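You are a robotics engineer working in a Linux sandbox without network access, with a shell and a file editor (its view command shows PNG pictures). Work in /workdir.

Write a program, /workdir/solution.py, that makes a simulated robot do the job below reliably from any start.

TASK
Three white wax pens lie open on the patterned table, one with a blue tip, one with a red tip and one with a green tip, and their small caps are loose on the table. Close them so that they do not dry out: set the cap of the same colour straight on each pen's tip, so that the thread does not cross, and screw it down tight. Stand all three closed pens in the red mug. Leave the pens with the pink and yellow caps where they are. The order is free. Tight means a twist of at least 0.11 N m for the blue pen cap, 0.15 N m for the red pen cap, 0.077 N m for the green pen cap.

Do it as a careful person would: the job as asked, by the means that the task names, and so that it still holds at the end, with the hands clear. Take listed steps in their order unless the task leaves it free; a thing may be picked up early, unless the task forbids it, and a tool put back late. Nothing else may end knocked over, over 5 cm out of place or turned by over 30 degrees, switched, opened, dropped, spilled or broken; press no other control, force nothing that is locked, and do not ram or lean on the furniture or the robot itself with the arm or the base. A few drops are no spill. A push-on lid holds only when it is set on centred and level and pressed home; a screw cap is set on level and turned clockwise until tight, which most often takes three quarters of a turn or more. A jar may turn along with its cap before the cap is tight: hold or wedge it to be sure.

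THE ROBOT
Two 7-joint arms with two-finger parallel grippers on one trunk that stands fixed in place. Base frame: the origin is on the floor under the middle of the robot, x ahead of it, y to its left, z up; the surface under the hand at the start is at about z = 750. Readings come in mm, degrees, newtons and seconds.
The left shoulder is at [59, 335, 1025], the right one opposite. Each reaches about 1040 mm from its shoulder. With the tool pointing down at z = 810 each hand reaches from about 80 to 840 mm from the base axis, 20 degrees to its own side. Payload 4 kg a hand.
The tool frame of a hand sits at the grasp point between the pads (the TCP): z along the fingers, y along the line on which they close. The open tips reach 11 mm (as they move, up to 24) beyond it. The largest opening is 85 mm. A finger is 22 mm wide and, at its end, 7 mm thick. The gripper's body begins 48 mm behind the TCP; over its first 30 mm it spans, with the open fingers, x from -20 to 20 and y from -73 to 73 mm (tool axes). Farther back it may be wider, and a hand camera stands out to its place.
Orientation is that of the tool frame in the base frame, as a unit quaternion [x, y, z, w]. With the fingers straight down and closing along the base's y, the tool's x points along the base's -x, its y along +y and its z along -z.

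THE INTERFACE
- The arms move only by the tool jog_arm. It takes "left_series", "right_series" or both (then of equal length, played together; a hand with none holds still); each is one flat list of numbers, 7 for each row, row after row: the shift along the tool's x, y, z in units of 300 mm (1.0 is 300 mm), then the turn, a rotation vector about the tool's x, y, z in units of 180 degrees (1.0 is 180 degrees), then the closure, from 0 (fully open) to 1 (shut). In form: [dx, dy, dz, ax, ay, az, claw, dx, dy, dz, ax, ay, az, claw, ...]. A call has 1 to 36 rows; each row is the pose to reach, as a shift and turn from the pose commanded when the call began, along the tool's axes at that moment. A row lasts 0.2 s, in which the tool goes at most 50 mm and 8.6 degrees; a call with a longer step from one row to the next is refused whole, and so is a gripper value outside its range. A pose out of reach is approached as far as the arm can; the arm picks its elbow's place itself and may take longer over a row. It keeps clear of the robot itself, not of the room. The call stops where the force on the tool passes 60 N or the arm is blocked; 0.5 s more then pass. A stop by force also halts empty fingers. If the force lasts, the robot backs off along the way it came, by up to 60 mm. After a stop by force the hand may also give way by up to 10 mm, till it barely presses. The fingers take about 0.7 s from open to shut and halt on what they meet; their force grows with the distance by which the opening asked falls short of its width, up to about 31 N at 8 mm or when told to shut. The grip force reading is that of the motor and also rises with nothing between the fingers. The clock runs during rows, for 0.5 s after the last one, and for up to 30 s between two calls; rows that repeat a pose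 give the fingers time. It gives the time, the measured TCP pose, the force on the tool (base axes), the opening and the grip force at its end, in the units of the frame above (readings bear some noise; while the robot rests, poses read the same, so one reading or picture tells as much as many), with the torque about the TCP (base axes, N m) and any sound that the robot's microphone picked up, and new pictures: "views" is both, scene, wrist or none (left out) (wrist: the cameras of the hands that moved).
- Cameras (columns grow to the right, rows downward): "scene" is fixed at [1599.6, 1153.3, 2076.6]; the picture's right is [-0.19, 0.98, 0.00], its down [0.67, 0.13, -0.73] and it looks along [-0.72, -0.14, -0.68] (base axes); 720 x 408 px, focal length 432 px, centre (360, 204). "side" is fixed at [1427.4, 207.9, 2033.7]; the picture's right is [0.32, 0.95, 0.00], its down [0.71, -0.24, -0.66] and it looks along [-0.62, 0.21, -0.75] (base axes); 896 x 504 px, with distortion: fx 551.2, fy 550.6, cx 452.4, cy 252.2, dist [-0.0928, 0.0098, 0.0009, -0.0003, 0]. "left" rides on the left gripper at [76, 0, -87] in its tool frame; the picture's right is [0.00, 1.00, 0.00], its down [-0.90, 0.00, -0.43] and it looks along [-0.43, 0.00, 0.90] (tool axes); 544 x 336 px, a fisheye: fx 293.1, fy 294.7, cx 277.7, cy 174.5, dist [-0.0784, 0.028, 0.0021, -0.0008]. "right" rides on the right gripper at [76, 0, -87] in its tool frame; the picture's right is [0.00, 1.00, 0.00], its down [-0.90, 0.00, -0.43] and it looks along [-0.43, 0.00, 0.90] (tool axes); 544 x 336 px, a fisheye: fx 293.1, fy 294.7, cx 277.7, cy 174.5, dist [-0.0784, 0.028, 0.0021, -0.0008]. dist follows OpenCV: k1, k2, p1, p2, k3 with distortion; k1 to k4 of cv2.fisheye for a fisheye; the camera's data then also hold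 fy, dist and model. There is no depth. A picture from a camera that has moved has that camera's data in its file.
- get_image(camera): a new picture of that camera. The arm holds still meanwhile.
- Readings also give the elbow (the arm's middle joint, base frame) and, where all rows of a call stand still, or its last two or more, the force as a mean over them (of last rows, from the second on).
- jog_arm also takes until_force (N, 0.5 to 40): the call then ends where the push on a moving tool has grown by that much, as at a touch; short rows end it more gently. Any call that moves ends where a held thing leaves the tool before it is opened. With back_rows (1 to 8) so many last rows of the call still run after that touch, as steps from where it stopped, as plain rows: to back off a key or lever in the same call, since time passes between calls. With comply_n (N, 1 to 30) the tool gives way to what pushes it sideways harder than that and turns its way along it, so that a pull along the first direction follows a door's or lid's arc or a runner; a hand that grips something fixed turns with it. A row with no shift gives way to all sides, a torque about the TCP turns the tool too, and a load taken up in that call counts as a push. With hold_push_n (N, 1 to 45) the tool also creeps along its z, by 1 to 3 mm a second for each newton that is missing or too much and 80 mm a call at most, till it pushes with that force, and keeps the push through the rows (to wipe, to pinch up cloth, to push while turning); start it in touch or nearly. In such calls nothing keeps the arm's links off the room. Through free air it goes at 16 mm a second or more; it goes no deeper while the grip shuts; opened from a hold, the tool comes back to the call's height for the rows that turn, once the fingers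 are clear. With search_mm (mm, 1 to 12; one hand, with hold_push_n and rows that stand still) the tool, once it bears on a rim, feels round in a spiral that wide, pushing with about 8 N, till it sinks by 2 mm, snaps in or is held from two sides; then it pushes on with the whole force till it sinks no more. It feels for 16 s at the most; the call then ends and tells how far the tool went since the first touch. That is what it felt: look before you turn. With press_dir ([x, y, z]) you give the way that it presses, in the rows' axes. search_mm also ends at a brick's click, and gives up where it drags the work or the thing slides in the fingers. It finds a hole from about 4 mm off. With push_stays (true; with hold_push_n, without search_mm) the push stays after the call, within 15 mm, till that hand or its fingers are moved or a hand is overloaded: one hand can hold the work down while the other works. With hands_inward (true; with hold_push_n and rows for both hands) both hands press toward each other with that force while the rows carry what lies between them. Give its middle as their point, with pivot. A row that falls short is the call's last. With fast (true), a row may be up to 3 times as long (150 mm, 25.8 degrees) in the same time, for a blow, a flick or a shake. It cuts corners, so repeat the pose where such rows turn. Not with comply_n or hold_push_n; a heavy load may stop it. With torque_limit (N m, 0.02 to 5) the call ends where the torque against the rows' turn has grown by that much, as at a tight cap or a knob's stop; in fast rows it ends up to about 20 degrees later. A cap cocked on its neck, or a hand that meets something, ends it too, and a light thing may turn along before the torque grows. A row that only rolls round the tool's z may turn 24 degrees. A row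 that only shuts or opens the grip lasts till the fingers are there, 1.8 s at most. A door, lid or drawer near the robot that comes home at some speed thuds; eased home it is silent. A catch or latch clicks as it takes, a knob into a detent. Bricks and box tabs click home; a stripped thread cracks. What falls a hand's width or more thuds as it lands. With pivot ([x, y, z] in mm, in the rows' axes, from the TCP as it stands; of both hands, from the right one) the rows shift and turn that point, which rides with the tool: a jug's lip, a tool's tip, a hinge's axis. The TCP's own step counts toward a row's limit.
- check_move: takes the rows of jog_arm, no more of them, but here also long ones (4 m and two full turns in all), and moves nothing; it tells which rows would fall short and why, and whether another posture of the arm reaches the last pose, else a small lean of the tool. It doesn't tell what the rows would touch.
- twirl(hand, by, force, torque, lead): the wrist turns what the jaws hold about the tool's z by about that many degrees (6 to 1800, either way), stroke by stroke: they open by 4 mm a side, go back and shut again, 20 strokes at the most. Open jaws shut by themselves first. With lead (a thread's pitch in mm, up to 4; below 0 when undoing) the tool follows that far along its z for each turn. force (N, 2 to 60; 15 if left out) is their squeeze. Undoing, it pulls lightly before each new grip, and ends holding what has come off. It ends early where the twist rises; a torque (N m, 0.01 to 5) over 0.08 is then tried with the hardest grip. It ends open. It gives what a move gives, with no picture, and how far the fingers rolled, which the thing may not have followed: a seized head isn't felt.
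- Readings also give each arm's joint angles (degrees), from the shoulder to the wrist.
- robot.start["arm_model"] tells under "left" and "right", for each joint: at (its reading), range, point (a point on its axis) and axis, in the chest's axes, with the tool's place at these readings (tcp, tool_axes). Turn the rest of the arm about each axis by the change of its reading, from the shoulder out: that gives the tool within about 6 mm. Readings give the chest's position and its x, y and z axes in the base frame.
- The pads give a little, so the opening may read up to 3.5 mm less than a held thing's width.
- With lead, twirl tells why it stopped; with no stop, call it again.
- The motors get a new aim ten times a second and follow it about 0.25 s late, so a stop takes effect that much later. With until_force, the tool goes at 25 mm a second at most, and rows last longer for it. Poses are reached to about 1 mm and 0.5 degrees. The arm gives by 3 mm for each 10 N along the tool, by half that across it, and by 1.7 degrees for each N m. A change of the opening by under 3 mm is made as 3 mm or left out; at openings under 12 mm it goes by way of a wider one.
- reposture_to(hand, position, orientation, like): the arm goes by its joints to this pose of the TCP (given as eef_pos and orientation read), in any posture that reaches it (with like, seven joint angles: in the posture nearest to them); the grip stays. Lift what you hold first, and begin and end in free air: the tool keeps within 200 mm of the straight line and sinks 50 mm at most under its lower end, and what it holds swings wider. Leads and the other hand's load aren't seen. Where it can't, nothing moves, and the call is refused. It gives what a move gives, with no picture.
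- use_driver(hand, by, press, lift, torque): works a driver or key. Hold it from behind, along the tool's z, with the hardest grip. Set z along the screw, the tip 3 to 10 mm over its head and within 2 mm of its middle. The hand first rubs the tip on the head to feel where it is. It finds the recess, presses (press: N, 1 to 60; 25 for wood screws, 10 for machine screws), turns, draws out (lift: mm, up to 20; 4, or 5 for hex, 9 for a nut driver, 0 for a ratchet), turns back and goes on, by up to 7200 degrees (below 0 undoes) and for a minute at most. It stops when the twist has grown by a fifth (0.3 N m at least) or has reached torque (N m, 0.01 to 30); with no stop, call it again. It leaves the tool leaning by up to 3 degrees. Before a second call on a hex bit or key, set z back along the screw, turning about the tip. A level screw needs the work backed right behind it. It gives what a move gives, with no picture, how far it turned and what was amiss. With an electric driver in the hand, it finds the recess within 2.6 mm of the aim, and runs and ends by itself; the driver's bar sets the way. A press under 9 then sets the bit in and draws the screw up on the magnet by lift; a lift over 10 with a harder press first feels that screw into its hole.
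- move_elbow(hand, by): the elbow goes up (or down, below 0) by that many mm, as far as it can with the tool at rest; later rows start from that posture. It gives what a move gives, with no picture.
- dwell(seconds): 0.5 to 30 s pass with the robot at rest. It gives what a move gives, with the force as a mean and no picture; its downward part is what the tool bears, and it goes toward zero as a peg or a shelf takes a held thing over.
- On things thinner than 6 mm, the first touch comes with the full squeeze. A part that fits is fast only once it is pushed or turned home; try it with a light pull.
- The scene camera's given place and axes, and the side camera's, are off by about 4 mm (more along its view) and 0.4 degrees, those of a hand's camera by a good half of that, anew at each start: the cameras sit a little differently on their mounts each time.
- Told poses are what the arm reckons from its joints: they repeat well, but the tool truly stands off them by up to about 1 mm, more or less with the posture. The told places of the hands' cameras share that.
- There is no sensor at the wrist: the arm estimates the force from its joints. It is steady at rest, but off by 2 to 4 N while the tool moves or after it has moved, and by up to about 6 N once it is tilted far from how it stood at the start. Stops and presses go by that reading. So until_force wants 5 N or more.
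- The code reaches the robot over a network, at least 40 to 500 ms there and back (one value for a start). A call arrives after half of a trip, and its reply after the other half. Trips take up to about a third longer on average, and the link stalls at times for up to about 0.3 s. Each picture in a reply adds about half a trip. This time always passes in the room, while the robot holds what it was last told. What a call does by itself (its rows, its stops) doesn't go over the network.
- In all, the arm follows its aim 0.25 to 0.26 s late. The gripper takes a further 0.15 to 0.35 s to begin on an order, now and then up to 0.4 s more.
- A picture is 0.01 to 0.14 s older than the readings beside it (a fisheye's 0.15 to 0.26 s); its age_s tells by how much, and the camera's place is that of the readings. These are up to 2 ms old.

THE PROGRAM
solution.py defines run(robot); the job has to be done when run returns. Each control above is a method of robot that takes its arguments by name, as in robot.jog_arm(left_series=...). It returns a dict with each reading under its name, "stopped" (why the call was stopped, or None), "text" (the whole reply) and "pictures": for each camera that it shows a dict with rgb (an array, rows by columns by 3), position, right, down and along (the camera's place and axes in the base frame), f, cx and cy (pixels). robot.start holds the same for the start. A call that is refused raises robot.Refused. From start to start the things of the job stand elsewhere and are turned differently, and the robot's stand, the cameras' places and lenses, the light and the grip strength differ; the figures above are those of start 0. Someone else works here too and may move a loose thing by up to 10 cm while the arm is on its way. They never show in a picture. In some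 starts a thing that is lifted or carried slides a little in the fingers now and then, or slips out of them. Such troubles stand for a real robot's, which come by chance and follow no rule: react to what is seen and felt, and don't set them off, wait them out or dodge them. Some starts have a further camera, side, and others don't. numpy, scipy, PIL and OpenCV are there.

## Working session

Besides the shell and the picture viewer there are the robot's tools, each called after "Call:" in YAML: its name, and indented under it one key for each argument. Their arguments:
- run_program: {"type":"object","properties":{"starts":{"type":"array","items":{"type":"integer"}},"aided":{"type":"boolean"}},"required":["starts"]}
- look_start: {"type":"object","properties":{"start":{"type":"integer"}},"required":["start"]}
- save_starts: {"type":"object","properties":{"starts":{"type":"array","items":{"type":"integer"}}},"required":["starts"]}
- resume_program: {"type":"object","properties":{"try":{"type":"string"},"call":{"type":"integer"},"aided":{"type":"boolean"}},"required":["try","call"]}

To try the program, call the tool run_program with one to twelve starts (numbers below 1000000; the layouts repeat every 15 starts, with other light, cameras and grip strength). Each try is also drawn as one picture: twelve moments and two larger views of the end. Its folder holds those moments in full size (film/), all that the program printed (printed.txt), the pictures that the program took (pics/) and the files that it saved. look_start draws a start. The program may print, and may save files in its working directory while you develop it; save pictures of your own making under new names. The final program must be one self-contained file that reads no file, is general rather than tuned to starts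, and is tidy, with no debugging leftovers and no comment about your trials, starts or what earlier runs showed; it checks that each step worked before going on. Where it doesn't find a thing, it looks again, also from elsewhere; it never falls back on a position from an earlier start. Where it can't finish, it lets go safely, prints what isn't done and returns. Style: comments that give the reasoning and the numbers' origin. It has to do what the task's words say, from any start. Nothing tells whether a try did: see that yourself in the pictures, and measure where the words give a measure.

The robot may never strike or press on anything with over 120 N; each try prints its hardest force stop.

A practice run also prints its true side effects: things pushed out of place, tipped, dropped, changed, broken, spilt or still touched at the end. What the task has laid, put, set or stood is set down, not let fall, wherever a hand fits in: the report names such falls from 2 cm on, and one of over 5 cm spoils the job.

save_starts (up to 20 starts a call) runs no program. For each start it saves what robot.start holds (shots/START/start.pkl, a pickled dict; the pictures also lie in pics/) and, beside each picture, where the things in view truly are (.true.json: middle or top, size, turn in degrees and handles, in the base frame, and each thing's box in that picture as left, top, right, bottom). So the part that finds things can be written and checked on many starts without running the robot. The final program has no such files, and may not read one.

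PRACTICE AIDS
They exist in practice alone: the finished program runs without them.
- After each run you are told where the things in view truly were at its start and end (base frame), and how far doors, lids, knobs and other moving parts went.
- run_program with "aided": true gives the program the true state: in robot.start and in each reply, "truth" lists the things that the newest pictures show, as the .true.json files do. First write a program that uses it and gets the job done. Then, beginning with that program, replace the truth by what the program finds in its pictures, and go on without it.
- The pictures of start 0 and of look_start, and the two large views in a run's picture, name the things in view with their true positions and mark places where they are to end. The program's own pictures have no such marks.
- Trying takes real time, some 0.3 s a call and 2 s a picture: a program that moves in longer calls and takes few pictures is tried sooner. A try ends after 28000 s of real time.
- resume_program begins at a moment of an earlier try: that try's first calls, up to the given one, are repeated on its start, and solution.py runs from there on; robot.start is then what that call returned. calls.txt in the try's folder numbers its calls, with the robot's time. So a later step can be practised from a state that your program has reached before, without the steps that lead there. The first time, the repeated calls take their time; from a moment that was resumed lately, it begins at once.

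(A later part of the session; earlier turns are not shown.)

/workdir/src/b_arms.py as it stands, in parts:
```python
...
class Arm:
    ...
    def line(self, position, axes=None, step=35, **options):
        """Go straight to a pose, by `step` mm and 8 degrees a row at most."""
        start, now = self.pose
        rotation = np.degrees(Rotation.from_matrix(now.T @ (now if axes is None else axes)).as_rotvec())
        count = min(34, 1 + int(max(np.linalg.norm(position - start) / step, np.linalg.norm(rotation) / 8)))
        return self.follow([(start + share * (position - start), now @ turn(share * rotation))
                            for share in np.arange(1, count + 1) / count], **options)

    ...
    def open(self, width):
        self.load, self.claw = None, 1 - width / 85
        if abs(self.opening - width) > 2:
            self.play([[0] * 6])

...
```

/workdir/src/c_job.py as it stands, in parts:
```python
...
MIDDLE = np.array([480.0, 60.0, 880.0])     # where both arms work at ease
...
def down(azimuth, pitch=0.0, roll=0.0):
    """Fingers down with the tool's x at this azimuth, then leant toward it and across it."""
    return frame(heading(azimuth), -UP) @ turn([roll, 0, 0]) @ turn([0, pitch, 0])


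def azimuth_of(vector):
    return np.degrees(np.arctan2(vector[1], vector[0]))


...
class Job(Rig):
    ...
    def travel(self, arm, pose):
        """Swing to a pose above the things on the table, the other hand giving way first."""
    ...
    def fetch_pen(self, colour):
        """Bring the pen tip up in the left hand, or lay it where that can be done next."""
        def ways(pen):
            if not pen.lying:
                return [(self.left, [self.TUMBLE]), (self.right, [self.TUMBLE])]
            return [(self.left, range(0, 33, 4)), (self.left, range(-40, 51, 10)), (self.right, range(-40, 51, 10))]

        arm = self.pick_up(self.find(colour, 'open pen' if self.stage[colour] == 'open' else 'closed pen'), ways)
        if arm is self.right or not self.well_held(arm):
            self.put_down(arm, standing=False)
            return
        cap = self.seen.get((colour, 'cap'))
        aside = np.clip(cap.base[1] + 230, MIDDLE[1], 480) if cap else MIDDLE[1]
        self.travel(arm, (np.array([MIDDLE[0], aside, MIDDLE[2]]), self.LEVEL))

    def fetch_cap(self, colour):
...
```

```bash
            return mug.base + out * heading(azimuth) + height * UP - axes @ pen.base, axes

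        right.line(*pose(14, MUG_FLOOR + CLOSED_LENGTH + 20))
        # It enters nearer the middle, where it has 11 mm to spare both ways.
        touched = right.line(*pose(14, MUG_HEIGHT - 15), step=5, until_force=7)
        touched = touched or right.line(*pose(21, MUG_FLOOR - 1), step=5, until_force=7)
        view = right.view()
        opening = mug.points([(MUG_HEIGHT, MUG_RADIUS - 6)])
        print('   foot', pen.out_of(right.pose).base, touched, 'teal', view.mean(view.teal, opening))  #DBG
        if pen.out_of(right.pose).base[2] > TABLE + MUG_FLOOR + 12:
            self.blocked.append(azimuth)
            raise Trouble(f'the {colour} pen met something on its way into the mug')
        if view.mean(view.teal, opening) > 0.05:        # the cloth shows where its opening should be
            raise Trouble('the mug has moved')
        right.open(32)
        self.stage[colour], self.blocked = 'in the mug', []
        right.line(right.pose[0] + 30 * UP, step=10)
        right.rise(LOOKOUT)

    # The whole

    def step(self, colour):
        """Do the next thing for a pen, going by what the hands hold."""
        if self.right.load and self.stage[colour] == 'tight':
            self.stand_in_mug(colour)
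        elif self.right.load and not self.left.load:
            self.put_down(self.right, standing=True)        # frees both hands to look for the pen
        elif not self.left.load:
            self.fetch_pen(colour)
        elif self.stage[colour] != 'open':
            self.tighten(colour)
        elif not self.right.load:
            self.fetch_cap(colour)
        else:
            self.set_cap_on(colour)

    def back_off(self):
        """After a trouble: let things come to rest, and draw the hands apart."""
        self.call('dwell', seconds=1.0)
        for arm in (self.right, self.left):
            position, axes = arm.pose
            if not arm.load:
                arm.open(OPEN)
            if not (arm is self.left and arm.load) and position[2] < LOOKOUT - 20:
                arm.line(position - 50 * axes[:, 2], step=15)

    def finish(self, colour):
        troubled = False
        for _ in range(25):
            try:
                if troubled:
                    self.back_off()
                    troubled = False
                if self.stage[colour] == 'in the mug':
                    return
                self.step(colour)
            except Trouble as trouble:
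                print(trouble)
                troubled = True

    def run(self):
        self.blocked = []
        for arm in (self.left, self.right):
            self.rest(arm)
            self.take_in(arm.view())
        for colour in TIGHT:
            self.finish(colour)
        self.rest(self.left)
        self.look_into_mug()
        print(self.stage)


def run(robot):
    Job(robot).run()
E
cat > d_debug.py <<'E'


# ---- debug wrapper
import pickle, time
np.set_printoptions(precision=1, suppress=True, linewidth=200)
_T = {}
_n = [0, 0]
_call = Rig.call
def _dbg_call(self, tool, **a):
    _n[0] += 1
    t0 = self.readings['t']
    class R:
        Refused = robot_.Refused
    def go(**a):
        rep = getattr(robot_, tool)(**a)
        tr = rep.get('truth')
        if tr:
            for t in (tr['things'] if isinstance(tr, dict) else tr): _T[t['name'] + ('' if 'centre' in t else '_top')] = t
        if tool == 'get_image':
            _n[1] += 1
            d = dict(self.readings); d.pop('arm_model'); d.update(rep); d['T'] = dict(_T); d['stage'] = dict(self.stage)
            d['loads'] = {x.side: x.load and vars(x.load) for x in (self.left, self.right)}
            d['cams'] = {x.side: vars(x.camera) for x in (self.left, self.right)}
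            pickle.dump(d, open(f'p{_n[0]:03d}.pkl', 'wb'))
            print(f'  [{_n[0]}] picture', a['camera'])
        else:
            h = a.get('hand') or ('left' if 'left_series' in a else 'right')
            extra = [l for l in rep['text'].split('\n') if not l.startswith(('left_', 'right_', 'chest', 't:', 'right joints', 'left joints'))]
            print(f'  [{_n[0]}] {rep["t"]} {tool} {h[0]}', np.array(rep[h + '_eef_pos']), 'op', rep['left_opening'], rep['right_opening'], 'F', np.array(rep[h + '_wrist_force']),
                  np.array(rep[h + '_joint angles']).round().astype(int), *(['like', np.array(a['like']).round().astype(int)] if 'like' in a else []), *extra)
        return rep
    setattr(R, tool, staticmethod(go))
    self.robot = R
    return _call(self, tool, **a)
Rig.call = _dbg_call
def _true(t):
    n = {'cap': t.colour + ' pen cap', 'mug': 'mug_top'}.get(t.kind, t.colour + ' wax pen')
    c = t.at({'cap': 14, 'mug': 95}.get(t.kind, 55.5)); s = f'{t.colour} {t.kind} {c} axis {t.axis.round(2).tolist()} m {t.match:.2f}'
    if n in _T: s += f' ERR {c - _T[n].get("centre", _T[n].get("top"))} yaw {_T[n].get("yaw")} tilt {_T[n].get("tilt")}'
    return s
def _wrap(name, after=None):
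    f = getattr(Job, name)
    def g(self, *a, **k):
        if not after: print('==', name, [x for x in a if isinstance(x, str)], k, 'cpu', round(time.process_time()), 'real', round(time.time() - t00))
        r = f(self, *a, **k)
        if after: after(self, r, *a)
        return r
    setattr(Job, name, g)
for n_ in ('fetch_pen', 'fetch_cap', 'set_cap_on', 'tighten', 'stand_in_mug', 'put_down', 'back_off'): _wrap(n_)
_wrap('take_in', lambda s, r, *a: [print('      see', _true(t)) for t in r.values()])
_wrap('sight', lambda s, r, *a: [print('      sight', _true(t), 'in hand', t.into(x.pose).base, np.degrees(np.arcsin(t.into(x.pose).axis))) for t, x in zip(r, (s.left, s.right))])
_wrap('check_load', lambda s, r, arm, *a: print('      load', r, _true(arm.load.out_of(arm.pose)), 'in hand', arm.load.base, np.degrees(np.arcsin(arm.load.axis))))
_run = run
def run(robot):
    global robot_, t00
    robot_, t00 = robot, time.time()
    _run(robot)
E
python3 - <<'E'
s=open('c_job.py').read()
s=s.replace('''    def sight_closed(self):''','''    def wiggle(self):
        """Move the right hand round a small spiral, so that a cap caught on the neck's edge drops over it."""
        self.right.play([[*min(count / 8, 1.0) * 1.8 * heading(45 * count) / 300, 0, 0, 0] for count in range(17)]
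                        + [[0] * 6])

    def sight_closed(self):''')
open('c_job.py','w').write(s)
E
cat > build.sh <<'E'
#!/bin/bash
cd /workdir/src
if [ "$1" = final ]; then cat a_vision.py b_arms.py c_job.py | grep -v '#DBG' > ../solution.py
else cat a_vision.py b_arms.py c_job.py d_debug.py $2 | grep -v '^from [ab]_' > ../solution.py; fi
python3 -m py_compile ../solution.py && wc -l ../solution.py
E
chmod +x build.sh; ./build.sh
cd ../dev; cat > k1.py <<'E'
import sys,pickle,time; sys.path.insert(0,'../src')
from c_job import *
np.set_printoptions(precision=0,suppress=True,linewidth=200)
class R: start=pickle.load(open('../shots/7/start.pkl','rb'))
j=Job(R); print(j.seen.keys())
for arm,p,a in ((j.left,[390,330,1010],down(190)),(j.right,[390,-330,1010],down(170)),(j.left,[480,30,945],down(180)),(j.left,[400,280,945],down(180)),(j.left,MIDDLE,j.LEVEL),(j.left,[480,410,880],j.LEVEL),(j.left,[700,-10,945],down(20,28)),(j.right,[480,45,1000],down(175)),(j.right,[480,45,1000],down(85)),(j.right,[460,180,945],down(175))):
    t=time.time(); q=arm.posture(np.array(p,float),a); P,A=arm.tool_at(q); print(arm.side,p,q,P-p,abs(A-a).max().round(3),round(time.time()-t,2),arm.reaches(np.array(p),a))
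q0=j.left.posture(np.array([450,30,880]),down(180)); q1=j.left.posture(np.array([480,160,880]),j.LEVEL)
for s in np.linspace(0,1,9): print(j.left.tool_at(q0+s*(q1-q0))[0])
E
python3 k1.py
```

```text
1126 ../solution.py
dict_keys([('green', 'cap'), ('green', 'open pen'), ('red', 'cap'), ('red', 'open pen'), ('blue', 'cap')])
left [390, 330, 1010] [-49.  12. -58. 106.  11.  68. 158.] [ 0. -0. -0.] 0.0 0.04 True
right [390, -330, 1010] [-49.  12. -58. 106.  11.  68. 158.] [ 0.  0. -0.] 0.0 0.04 True
left [480, 30, 945] [ 21.  35. -25.  80.  15.  68. 133.] [0. 0. 0.] 0.0 0.03 True
left [400, 280, 945] [-28.  17. -46. 112.  15.  56. 156.] [ 0. -0. -0.] 0.0 0.03 True
left [480.  60. 880.] [-32.  78. -41. 101. -54.  57. 154.] [0. 0. 0.] 0.0 0.06 True
left [480, 410, 880] [-60.  83. -42.  68. -23.  99. 131.] [-0. -0. -0.] 0.0 0.05 True
left [700, -10, 945] [ 29.  54. -25.  50.  48.  70. -75.] [-0.  0.  0.] 0.0 0.02 True
right [480, 45, 1000] [ 30.  39. -25.  62.  16.  82. 123.] [ 0.  0. -0.] 0.0 0.03 True
right [480, 45, 1000] [ 30.  39. -25.  62.  16.  82.  33.] [ 0. -0.  0.] 0.0 0.02 True
right [460, 180, 945] [ 44.  55. -25.  41.  20.  87. 115.] [0. 0. 0.] 0.0 0.03 True
[450.  30. 880.]
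[429.  63. 846.]
[408.  85. 825.]
[391.  97. 816.]
[384. 102. 818.]
[390. 105. 828.]
[410. 112. 844.]
[441. 129. 862.]
[480. 160. 880.]
```

```bash
cd /workdir/src; python3 - <<'E'
s=open('c_job.py').read()
s=s.replace("""        self.travel(arm, (np.array([MIDDLE[0], aside, MIDDLE[2]]), self.LEVEL))
""","""        position = np.array([MIDDLE[0], aside, MIDDLE[2]])
        self.travel(arm, (position, down(azimuth_of(self.LEVEL[:, 2]))))
        arm.line(position, self.LEVEL)
""").replace("for _ in range(25):","for _ in range(9):")
open('c_job.py','w').write(s)
E
./build.sh
```

```text
1128 ../solution.py
```

Call:
run_program:
  starts: [0,7]
  aided: true

```text
start 0: the program ran to its end; ended at 400 s after 219 calls; force stops 0; side effects: none; picture: runs/011_start0/film.png
truly, at the start (base frame, mm): blue wax pen middle [749.0, 63.0, 761.0], turned 110.0 degrees; mug top [388.0, -206.0, 757.0], turned -106.0 degrees; drying block middle [31.0, 2060.0, 823.0], turned 151.0 degrees; red wax pen middle [435.0, 230.0, 761.0], turned -90.0 degrees; green wax pen middle [435.0, 30.0, 761.0], turned -90.0 degrees; mug middle [383.0, -223.0, 797.0], turned -106.0 degrees; sponge middle [620.0, -320.0, 766.0]; green pen cap middle [410.0, -70.0, 764.0], turned -90.0 degrees; red pen cap middle [410.0, 130.0, 764.0], turned -90.0 degrees; blue pen cap middle [615.0, -90.0, 764.0], turned -90.0 degrees; dial middle [620.0, -450.0, 798.0], turned to 0.0 degrees (shut 0.0, open 355.0); plain candle middle [729.0, 158.0, 761.0], turned 101.0 degrees; kitchen timer middle [620.0, -450.0, 767.0], turned -90.0 degrees; stained paper towel middle [728.0, 87.0, 750.0], its own corners [[846.0, 75.0, 750.0], [688.0, 198.0, 750.0], [611.0, 99.0, 750.0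], [769.0, -24.0, 750.0]], 100% lying open; pink wax pen middle [660.0, 500.0, 761.0], turned 84.0 degrees; gold palette middle [831.0, 245.0, 756.0], turned -90.0 degrees
truly, at the end (base frame, mm): blue wax pen middle [389.0, -228.0, 812.0], turned 14.0 degrees; mug top [388.0, -206.0, 757.0], turned -106.0 degrees; drying block middle [31.0, 2060.0, 823.0], turned 151.0 degrees; red wax pen middle [404.0, -191.0, 812.0], turned -27.0 degrees; green wax pen middle [368.0, -195.0, 812.0], turned 75.0 degrees; red pen cap middle [404.0, -191.0, 857.0], turned 138.0 degrees; green pen cap middle [368.0, -195.0, 858.0], turned -164.0 degrees; blue pen cap middle [389.0, -228.0, 857.0], turned 103.0 degrees; mug middle [383.0, -223.0, 797.0], turned -106.0 degrees; pink wax pen middle [660.0, 500.0, 761.0], turned 84.0 degrees; sponge middle [620.0, -320.0, 766.0]; pink pen cap middle [705.0, 496.0, 761.0], turned 84.0 degrees; plain candle middle [729.0, 158.0, 761.0], turned 101.0 degrees; yellow wax pen middle [695.0, 558.0, 761.0], turned 97.0 degrees; short candle middle [650.0, 612.0, 761.0], turned 101.0 degrees
truly, parts that move: dial turns from 0 (shut) to 355 (open) degrees: 0 at the start, 0 to 0 on the way, 0 at the end
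89 -58 100 -32  45 137]
  [204] 364.5 jog_arm l [492.2 199.5 880.3] op 60.4 22.3 F [-1.5 -2.   2.6] [-51  86 -53  92 -25  65 132]
== stand_in_mug ['red'] {} cpu 22 real 800
  [205] 365.9 jog_arm r [ 478.7   46.8 1010.7] op 60.4 22.3 F [ 0.9 -0.9 -1.1] [ 32  40 -23  58  16  87  34]
  [206] 371.3 reposture_to r [ 388.5  -73.5 1010.2] op 60.4 22.3 F [-0.8 -1.9  1.1] [ 18  19 -28  93  10  70 123] like [ 19  19 -25  93   8  70 124]
  [207] picture right
      see red mug [ 389.  -208.4  845. ] axis [0.0, 0.0, 1.0] m 0.88 ERR [ 1.  -2.4 88. ] yaw -106.0 tilt None
   in mug [ 389.  -208.4  750. ] {'green': array([-20.3,  10.5, 105. ]), 'blue': array([ -1.4, -14.7, 105. ])}
  [208] picture right
      load True red closed pen [389.7 -73.8 946.9] axis [-0.05, 0.01, 1.0] m 0.97 ERR [ 0.7 -0.8  1.9] yaw 94.0 tilt 2 in hand [ -3.3  -0.  118.7] [  2.4   0.  -87.6]
  [209] 375.9 jog_arm r [ 397.1 -198.9 1009.1] op 60.4 22.3 F [-0.5  0.8  0. ] [ 15   9  -6 104   0  65  30]
  [210] 379.5 jog_arm r [ 396.8 -198.7  949.5] op 60.4 22.3 F [ 1.2 -0.5  1.3] [ 15  13  -6 112   0  54  29]
  [211] 383.6 jog_arm r [ 401.7 -192.7  877.4] op 60.4 22.3 F [-1.4 -1.6  1.2] [ 18  20  -3 118   0  39  28] stopped in row 18 (right hand): the force on the tool changed by as much as was asked; the commanded pose now lies on the row's line, as far along as the tool got
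  [212] picture right
   foot [ 403.8 -191.4  758.6] True teal 0.0
  [213] 385.3 jog_arm r [ 401.7 -192.6  877.4] op 60.4 32.4 F [-0.7 -1.1  1.2] [ 18  20  -3 118   0  39  28]
  [214] 387.1 jog_arm r [ 401.6 -192.6  907.8] op 60.4 32.4 F [ 0.6 -1.2 -0.7] [ 18  17  -4 115   0  45  28]
  [215] 388.7 jog_arm r [ 402.1 -193.3 1009.7] op 60.4 32.4 F [-1.2 -1.4 -0.6] [ 17   9  -4 104   0  65  29]
  [216] 390.1 jog_arm l [491.4 199.5 945. ] op 60.4 32.4 F [-0.5 -0.3  2.6] [-53  79 -57  95 -28  65 127]
  [217] 393.9 reposture_to l [ 390.4  330.1 1009.9] op 60.4 32.4 F [-0.1  0.4 -0.2] [-49  12 -58 106  11  68 158] like [-49  12 -58 106  11  68 158]
  [218] 399.4 reposture_to r [ 388.9  -73.3 1009.9] op 60.4 32.4 F [ 0.6 -1.3  0.5] [ 19  19 -26  93   9  70 123] like [ 19  19 -25  93   8  70 124]
  [219] picture right
      see red mug [ 389.1 -208.4  845. ] axis [0.0, 0.0, 1.0] m 0.85 ERR [ 1.1 -2.4 88. ] yaw -106.0 tilt None
   in mug [ 389.1 -208.4  750. ] {'green': array([-20.3,  10.6, 105. ]), 'blue': array([ -1.4, -14.2, 105. ]), 'red': array([ 14. ,  16.7, 105. ])}
{'green': 'in the mug', 'blue': 'in the mug', 'red': 'in the mug'}

start 7: the program ran to its end; ended at 558 s after 253 calls; force stops 0; side effects: pen red/cap is still touched; picture: runs/011_start7/film.png
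truly, at the start (base frame, mm): blue wax pen middle [799.0, 13.0, 761.0], turned 110.0 degrees; mug top [476.0, -366.0, 757.0], turned -65.0 degrees; drying block middle [102.0, 1991.0, 823.0], turned -77.0 degrees; red wax pen middle [485.0, 180.0, 761.0], turned -90.0 degrees; green wax pen middle [485.0, -20.0, 761.0], turned -90.0 degrees; mug middle [484.0, -382.0, 797.0], turned -65.0 degrees; red pen cap middle [460.0, 80.0, 764.0], turned -90.0 degrees; sponge middle [670.0, -370.0, 766.0]; dial middle [670.0, -500.0, 798.0], turned to 0.0 degrees (shut 0.0, open 355.0); kitchen timer middle [670.0, -500.0, 767.0], turned -90.0 degrees; green pen cap middle [460.0, -120.0, 764.0], turned -90.0 degrees; blue pen cap middle [665.0, -140.0, 764.0], turned -90.0 degrees; plain candle middle [779.0, 108.0, 761.0], turned 101.0 degrees; stained paper towel middle [778.0, 37.0, 750.0], its own corners [[896.0, 25.0, 750.0], [738.0, 148.0, 750.0], [661.0, 49.0, 750.0], [819.0, -74.0, 750.0]], 100% lying open; pink wax pen middle [710.0, 450.0, 761.0], turned 84.0 degrees; pink pen cap middle [755.0, 446.0, 761.0], turned 84.0 degrees
truly, at the end (base frame, mm): blue wax pen middle [478.0, -376.0, 812.0], turned 13.0 degrees; mug top [476.0, -363.0, 757.0], turned -65.0 degrees; drying block middle [102.0, 1991.0, 823.0], turned -77.0 degrees; red wax pen middle [478.0, -229.0, 945.0], turned 96.0 degrees; green wax pen middle [457.0, -351.0, 812.0], turned 75.0 degrees; red pen cap middle [479.0, -229.0, 990.0], turned -100.0 degrees; green pen cap middle [457.0, -351.0, 858.0], turned 166.0 degrees; blue pen cap middle [478.0, -376.0, 858.0], turned 120.0 degrees; mug middle [483.0, -380.0, 797.0], turned -65.0 degrees; sponge middle [670.0, -370.0, 766.0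]; dial middle [670.0, -500.0, 798.0], turned to 0.0 degrees (shut 0.0, open 355.0); kitchen timer middle [670.0, -500.0, 767.0], turned -90.0 degrees; pink wax pen middle [710.0, 450.0, 761.0], turned 84.0 degrees
truly, parts that move: dial turns from 0 (shut) to 355 (open) degrees: 0 at the start, 0 to 0 on the way, 0 at the end
 was asked; the commanded pose now lies on the row's line, as far along as the tool got
  [239] picture right
   foot [ 476.8 -351.2  877.5] True teal 0.0
the red pen met something on its way into the mug
== back_off [] {} cpu 22 real 1069
  [240] 534.8 dwell r [ 476.5 -356.6  992. ] op 40.0 22.4 F [0.4 0.5 1.9] [-17  20 -11  94  -4  69 108]
  [241] 536.9 jog_arm l [509.2 399.2 879.5] op 40.0 22.4 F [ 0.3 -0.9 -0.4] [-59  88 -51  63 -18  97 123]
== stand_in_mug ['red'] {} cpu 22 real 1077
  [242] 538.4 jog_arm r [ 477.4 -356.9 1009.1] op 40.0 22.4 F [ 0.  -1.   0.2] [-17  19 -11  91  -4  72 108]
  [243] 541.5 reposture_to r [ 478.2 -229.7 1009.7] op 40.0 22.4 F [-0.9 -0.5  0.1] [ -6  21 -28  90  10  71 147] like [ -5  21 -25  90   9  71 148]
  [244] picture right
      see red mug [ 478.  -363.9  845. ] axis [0.0, 0.0, 1.0] m 0.93 ERR [ 2.  -0.9 88. ] yaw -65.0 tilt None
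   in mug [ 478.  -363.9  750. ] {'green': array([-19.5,  11.8, 105. ]), 'blue': array([  2. , -10.6, 105. ])}
  [245] picture right
      load True red closed pen [ 479.8 -229.7  949.8] axis [-0.11, 0.02, 0.99] m 0.96 ERR [1.8 0.3 4.8] yaw 95.0 tilt 1 in hand [ -7.7  -0.  115.1] [  6.3   0.  -83.7]
  [246] 545.1 jog_arm r [ 494.1 -373.9 1006.8] op 40.0 22.4 F [-1.1  1.2  0.5] [-20  25 -18  84   5  78 151]
  [247] 547.1 jog_arm r [ 494.2 -373.9  992.3] op 40.0 22.4 F [ 0.2 -0.5  2.4] [-20  26 -19  86   5  76 151] stopped in row 6 (right hand): the force on the tool changed by as much as was asked; the commanded pose now lies on the row's line, as far along as the tool got
  [248] picture right
   foot [ 490.2 -371.3  877.1] True teal 0.0
the red pen met something on its way into the mug
  [249] 549.4 jog_arm l [509.1 399.  945.1] op 40.0 22.4 F [ 0.6 -0.5  0.5] [-60  82 -53  67 -21  97 119]
  [250] 553.5 reposture_to l [ 389.9  329.9 1009.6] op 40.0 22.4 F [-0.1  0.5  0.9] [-50  12 -58 106  11  68 158] like [-49  12 -58 106  11  68 158]
  [251] 555.0 jog_arm r [ 494.4 -374.2 1009.4] op 40.0 22.4 F [-0.1  0.3 -0.2] [-20  25 -19  83   5  79 151]
  [252] 557.0 reposture_to r [ 477.8 -228.6 1010. ] op 40.0 22.4 F [ 0.1 -0.4  0.7] [ -4  20 -25  90   9  71 148] like [ -4  21 -25  90   9  71 148]
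  [253] picture right
      see red mug [ 478.1 -364.2  845. ] axis [0.0, 0.0, 1.0] m 0.92 ERR [ 2.1 -1.2 88. ] yaw -65.0 tilt None
   in mug [ 478.1 -364.2  750. ] {'green': array([-19.7,  11.6, 105. ]), 'blue': array([  1.5, -10.8, 105. ])}
{'green': 'in the mug', 'blue': 'in the mug', 'red': 'tight'}
```

```bash
cd /workdir && cat build.sh && wc -l src/* && cat src/a_vision.py
```

```text
cat: build.sh: No such file or directory
```

```bash
cd /workdir && cat src/b_arms.py && cat src/d_debug.py
```

```text
from a_vision import *  #DBG


# ---------------------------------------------------------------------- moving

class Trouble(Exception):
    """A step did not work out; the job goes on from what the hands still hold."""


class Arm:
    """One arm with its gripper and camera."""

    WRIST = 310.0       # from the TCP back to the wrist's centre, by the arm model
    REACH = 712.0       # from shoulder to wrist; the stretched arm spans 735

    def __init__(self, rig, side):
        self.rig, self.side = rig, side
        self.sign = 1 if side == 'left' else -1
        self.model = {key: np.array(value, float) for key, value in rig.readings['arm_model'][side].items()}
        self.chest = np.array(rig.readings['chest position']), np.array(rig.readings['chest axes']).T
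        self.shoulder = self.chest[0] + self.chest[1] @ self.model['point'][1]
        self.camera = Camera(rig.readings['pictures'][side], self.pose)
        self.claw = 0.0
        self.load = None        # the held thing, in the tool frame

    @property
    def pose(self):
        readings = self.rig.readings
        return (np.array(readings[self.side + '_eef_pos'], float),
                Rotation.from_quat(readings[self.side + '_orientation']).as_matrix())

    @property
    def joints(self):
        return np.array(self.rig.readings[self.side + '_joint angles'], float)

    @property
    def opening(self):
        return self.rig.readings[self.side + '_opening']

    def reaches(self, position, axes):
        return 300 < np.linalg.norm(position - self.WRIST * axes[:, 2] - self.shoulder) < self.REACH

    def tool_at(self, joints):
        """The tool's pose at these joint angles."""
        shift, axes = self.chest
        for point, axis, change in zip(self.model['point'], self.model['axis'], joints - self.model['at']):
            turned = axes @ turn(axis * change)
            shift, axes = shift + (axes - turned) @ point, turned
        return shift + axes @ self.model['tcp'], axes @ self.model['tool_axes'].T

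    def posture(self, position, axes):
        """Joint angles for a pose: elbow up and a little out, no joint near its end."""
        low, high = self.model['range'].T.copy()
        low[[1, 5]] = -20       # of two mirrored shoulders or wrists, always the same one

        def costs(joints):
            at, turned = self.tool_at(joints)
            cramped = np.maximum(0, np.maximum(low + 22 - joints, joints - high + 22))
            return np.concatenate([at - position, 200 * (turned - axes).ravel(),
                                   0.2 * cramped, [0.05 * (joints[2] + 25)]])

        solutions = [least_squares(costs, [0, 45, -25, 80, 10, 60, roll], max_nfev=60) for roll in (-110, 0, 110)]
        return min(solutions, key=lambda one: one.cost + 0.01 * abs(one.x[6] - self.joints[6])).x

    def swing(self, position, axes):
        """Go through free air to a pose, in a posture that leaves room for the next moves."""
        self.rig.call('reposture_to', hand=self.side, position=[float(value) for value in position],
                      orientation=Rotation.from_matrix(axes).as_quat().tolist(),
                      like=self.posture(position, axes).tolist())

    def follow(self, poses, **options):
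        """Pass through these poses, a row each.  Tells whether a touch ended the move."""
        start, axes = self.pose
        rows = [[*(position - start) @ axes / 300, *Rotation.from_matrix(axes.T @ turned).as_rotvec() / np.pi]
                for position, turned in poses]
        return self.play(rows, **options)

    def play(self, rows, **options):
        # The arm lags by 0.25 s and a picture by as much again, so the last row is held.
        series = [float(value) for row in rows + 2 * rows[-1:] for value in (*row, self.claw)]
        stopped = self.rig.call('jog_arm', **{self.side + '_series': series}, **options)['stopped']
        if stopped and 'until_force' not in options:
            raise Trouble(f'the {self.side} arm was stopped: {stopped}')
        return bool(stopped)

    def line(self, position, axes=None, step=35, **options):
        """Go straight to a pose, by `step` mm and 8 degrees a row at most."""
        start, now = self.pose
        rotation = np.degrees(Rotation.from_matrix(now.T @ (now if axes is None else axes)).as_rotvec())
        count = min(34, 1 + int(max(np.linalg.norm(position - start) / step, np.linalg.norm(rotation) / 8)))
        return self.follow([(start + share * (position - start), now @ turn(share * rotation))
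                            for share in np.arange(1, count + 1) / count], **options)

    def rise(self, height):
        position, axes = self.pose
        if position[2] < height - 5:
            # Straight up where the reach allows, else back along the fingers.
            way = UP if self.reaches(position + (height - position[2]) * UP, axes) else -axes[:, 2]
            self.line(position + (height - position[2]) * way / max(way[2], 0.6))

    def open(self, width):
        self.load, self.claw = None, 1 - width / 85
        if abs(self.opening - width) > 2:
            self.play([[0] * 6])

    def grip(self, thing):
        """Shut the fingers on a thing, which is given in the base frame."""
        self.claw = 1.0
        self.play([[0] * 6])
        if abs(self.opening - 2 * RADIUS) > 2.5:
            width = self.opening
            self.open(OPEN)
            raise Trouble(f'the fingers shut to {width:.0f} mm, not on the {thing.colour} {thing.kind}')
        self.load = gripped(thing.into(self.pose))

    def view(self):
        return View(self.camera, self.rig.call('get_image', camera=self.side)['pictures'][self.side], self.pose)


class Rig:
    """The robot: its two arms, and its newest readings."""

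    def __init__(self, robot):
        self.robot, self.readings = robot, dict(robot.start)
        self.left, self.right = Arm(self, 'left'), Arm(self, 'right')
        self.last_known = {}        # by (colour, kind): where to begin looking for a thing

    def call(self, tool, **arguments):
        try:
            reply = getattr(self.robot, tool)(**arguments)
        except self.robot.Refused as refusal:
            raise Trouble(f'{tool} was refused: {refusal}') from refusal
        before = {arm: arm.pose[0] for arm in (self.left, self.right)}
        self.readings.update(reply)
        lost = []
        for arm in before:
            if arm.load and arm.opening < 12:
                self.last_known[arm.load.colour, arm.load.kind] = arm.pose[0]
                lost.append(f'the {arm.load.colour} {arm.load.kind} slipped out of the {arm.side} hand')
                arm.load = None
        if lost:
            raise Trouble(' and '.join(lost))
        return reply


# ---- debug wrapper
import pickle, time
np.set_printoptions(precision=1, suppress=True, linewidth=200)
_T = {}
_n = [0, 0]
_call = Rig.call
def _dbg_call(self, tool, **a):
    _n[0] += 1
    t0 = self.readings['t']
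    class R:
        Refused = robot_.Refused
    def go(**a):
        rep = getattr(robot_, tool)(**a)
        tr = rep.get('truth')
        if tr:
            for t in (tr['things'] if isinstance(tr, dict) else tr): _T[t['name'] + ('' if 'centre' in t else '_top')] = t
        if tool == 'get_image':
            _n[1] += 1
            d = dict(self.readings); d.pop('arm_model'); d.update(rep); d['T'] = dict(_T); d['stage'] = dict(self.stage)
            d['loads'] = {x.side: x.load and vars(x.load) for x in (self.left, self.right)}
            d['cams'] = {x.side: vars(x.camera) for x in (self.left, self.right)}
            pickle.dump(d, open(f'p{_n[0]:03d}.pkl', 'wb'))
            print(f'  [{_n[0]}] picture', a['camera'])
        else:
            h = a.get('hand') or ('left' if 'left_series' in a else 'right')
            extra = [l for l in rep['text'].split('\n') if not l.startswith(('left_', 'right_', 'chest', 't:', 'right joints', 'left joints'))]
            print(f'  [{_n[0]}] {rep["t"]} {tool} {h[0]}', np.array(rep[h + '_eef_pos']), 'op', rep['left_opening'], rep['right_opening'], 'F', np.array(rep[h + '_wrist_force']),
                  np.array(rep[h + '_joint angles']).round().astype(int), *(['like', np.array(a['like']).round().astype(int)] if 'like' in a else []), *extra)
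        return rep
    setattr(R, tool, staticmethod(go))
    self.robot = R
    return _call(self, tool, **a)
Rig.call = _dbg_call
def _true(t):
    n = {'cap': t.colour + ' pen cap', 'mug': 'mug_top'}.get(t.kind, t.colour + ' wax pen')
    c = t.at({'cap': 14, 'mug': 95}.get(t.kind, 55.5)); s = f'{t.colour} {t.kind} {c} axis {t.axis.round(2).tolist()} m {t.match:.2f}'
    if n in _T: s += f' ERR {c - _T[n].get("centre", _T[n].get("top"))} yaw {_T[n].get("yaw")} tilt {_T[n].get("tilt")}'
    return s
def _wrap(name, after=None):
    f = getattr(Job, name)
    def g(self, *a, **k):
        if not after: print('==', name, [x for x in a if isinstance(x, str)], k, 'cpu', round(time.process_time()), 'real', round(time.time() - t00))
        r = f(self, *a, **k)
        if after: after(self, r, *a)
        return r
    setattr(Job, name, g)
for n_ in ('fetch_pen', 'fetch_cap', 'set_cap_on', 'tighten', 'stand_in_mug', 'put_down', 'back_off'): _wrap(n_)
_wrap('take_in', lambda s, r, *a: [print('      see', _true(t)) for t in r.values()])
_wrap('sight', lambda s, r, *a: [print('      sight', _true(t), 'in hand', t.into(x.pose).base, np.degrees(np.arcsin(t.into(x.pose).axis))) for t, x in zip(r, (s.left, s.right))])
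_wrap('check_load', lambda s, r, arm, *a: print('      load', r, _true(arm.load.out_of(arm.pose)), 'in hand', arm.load.base, np.degrees(np.arcsin(arm.load.axis))))
_run = run
def run(robot):
    global robot_, t00
    robot_, t00 = robot, time.time()
    _run(robot)
```

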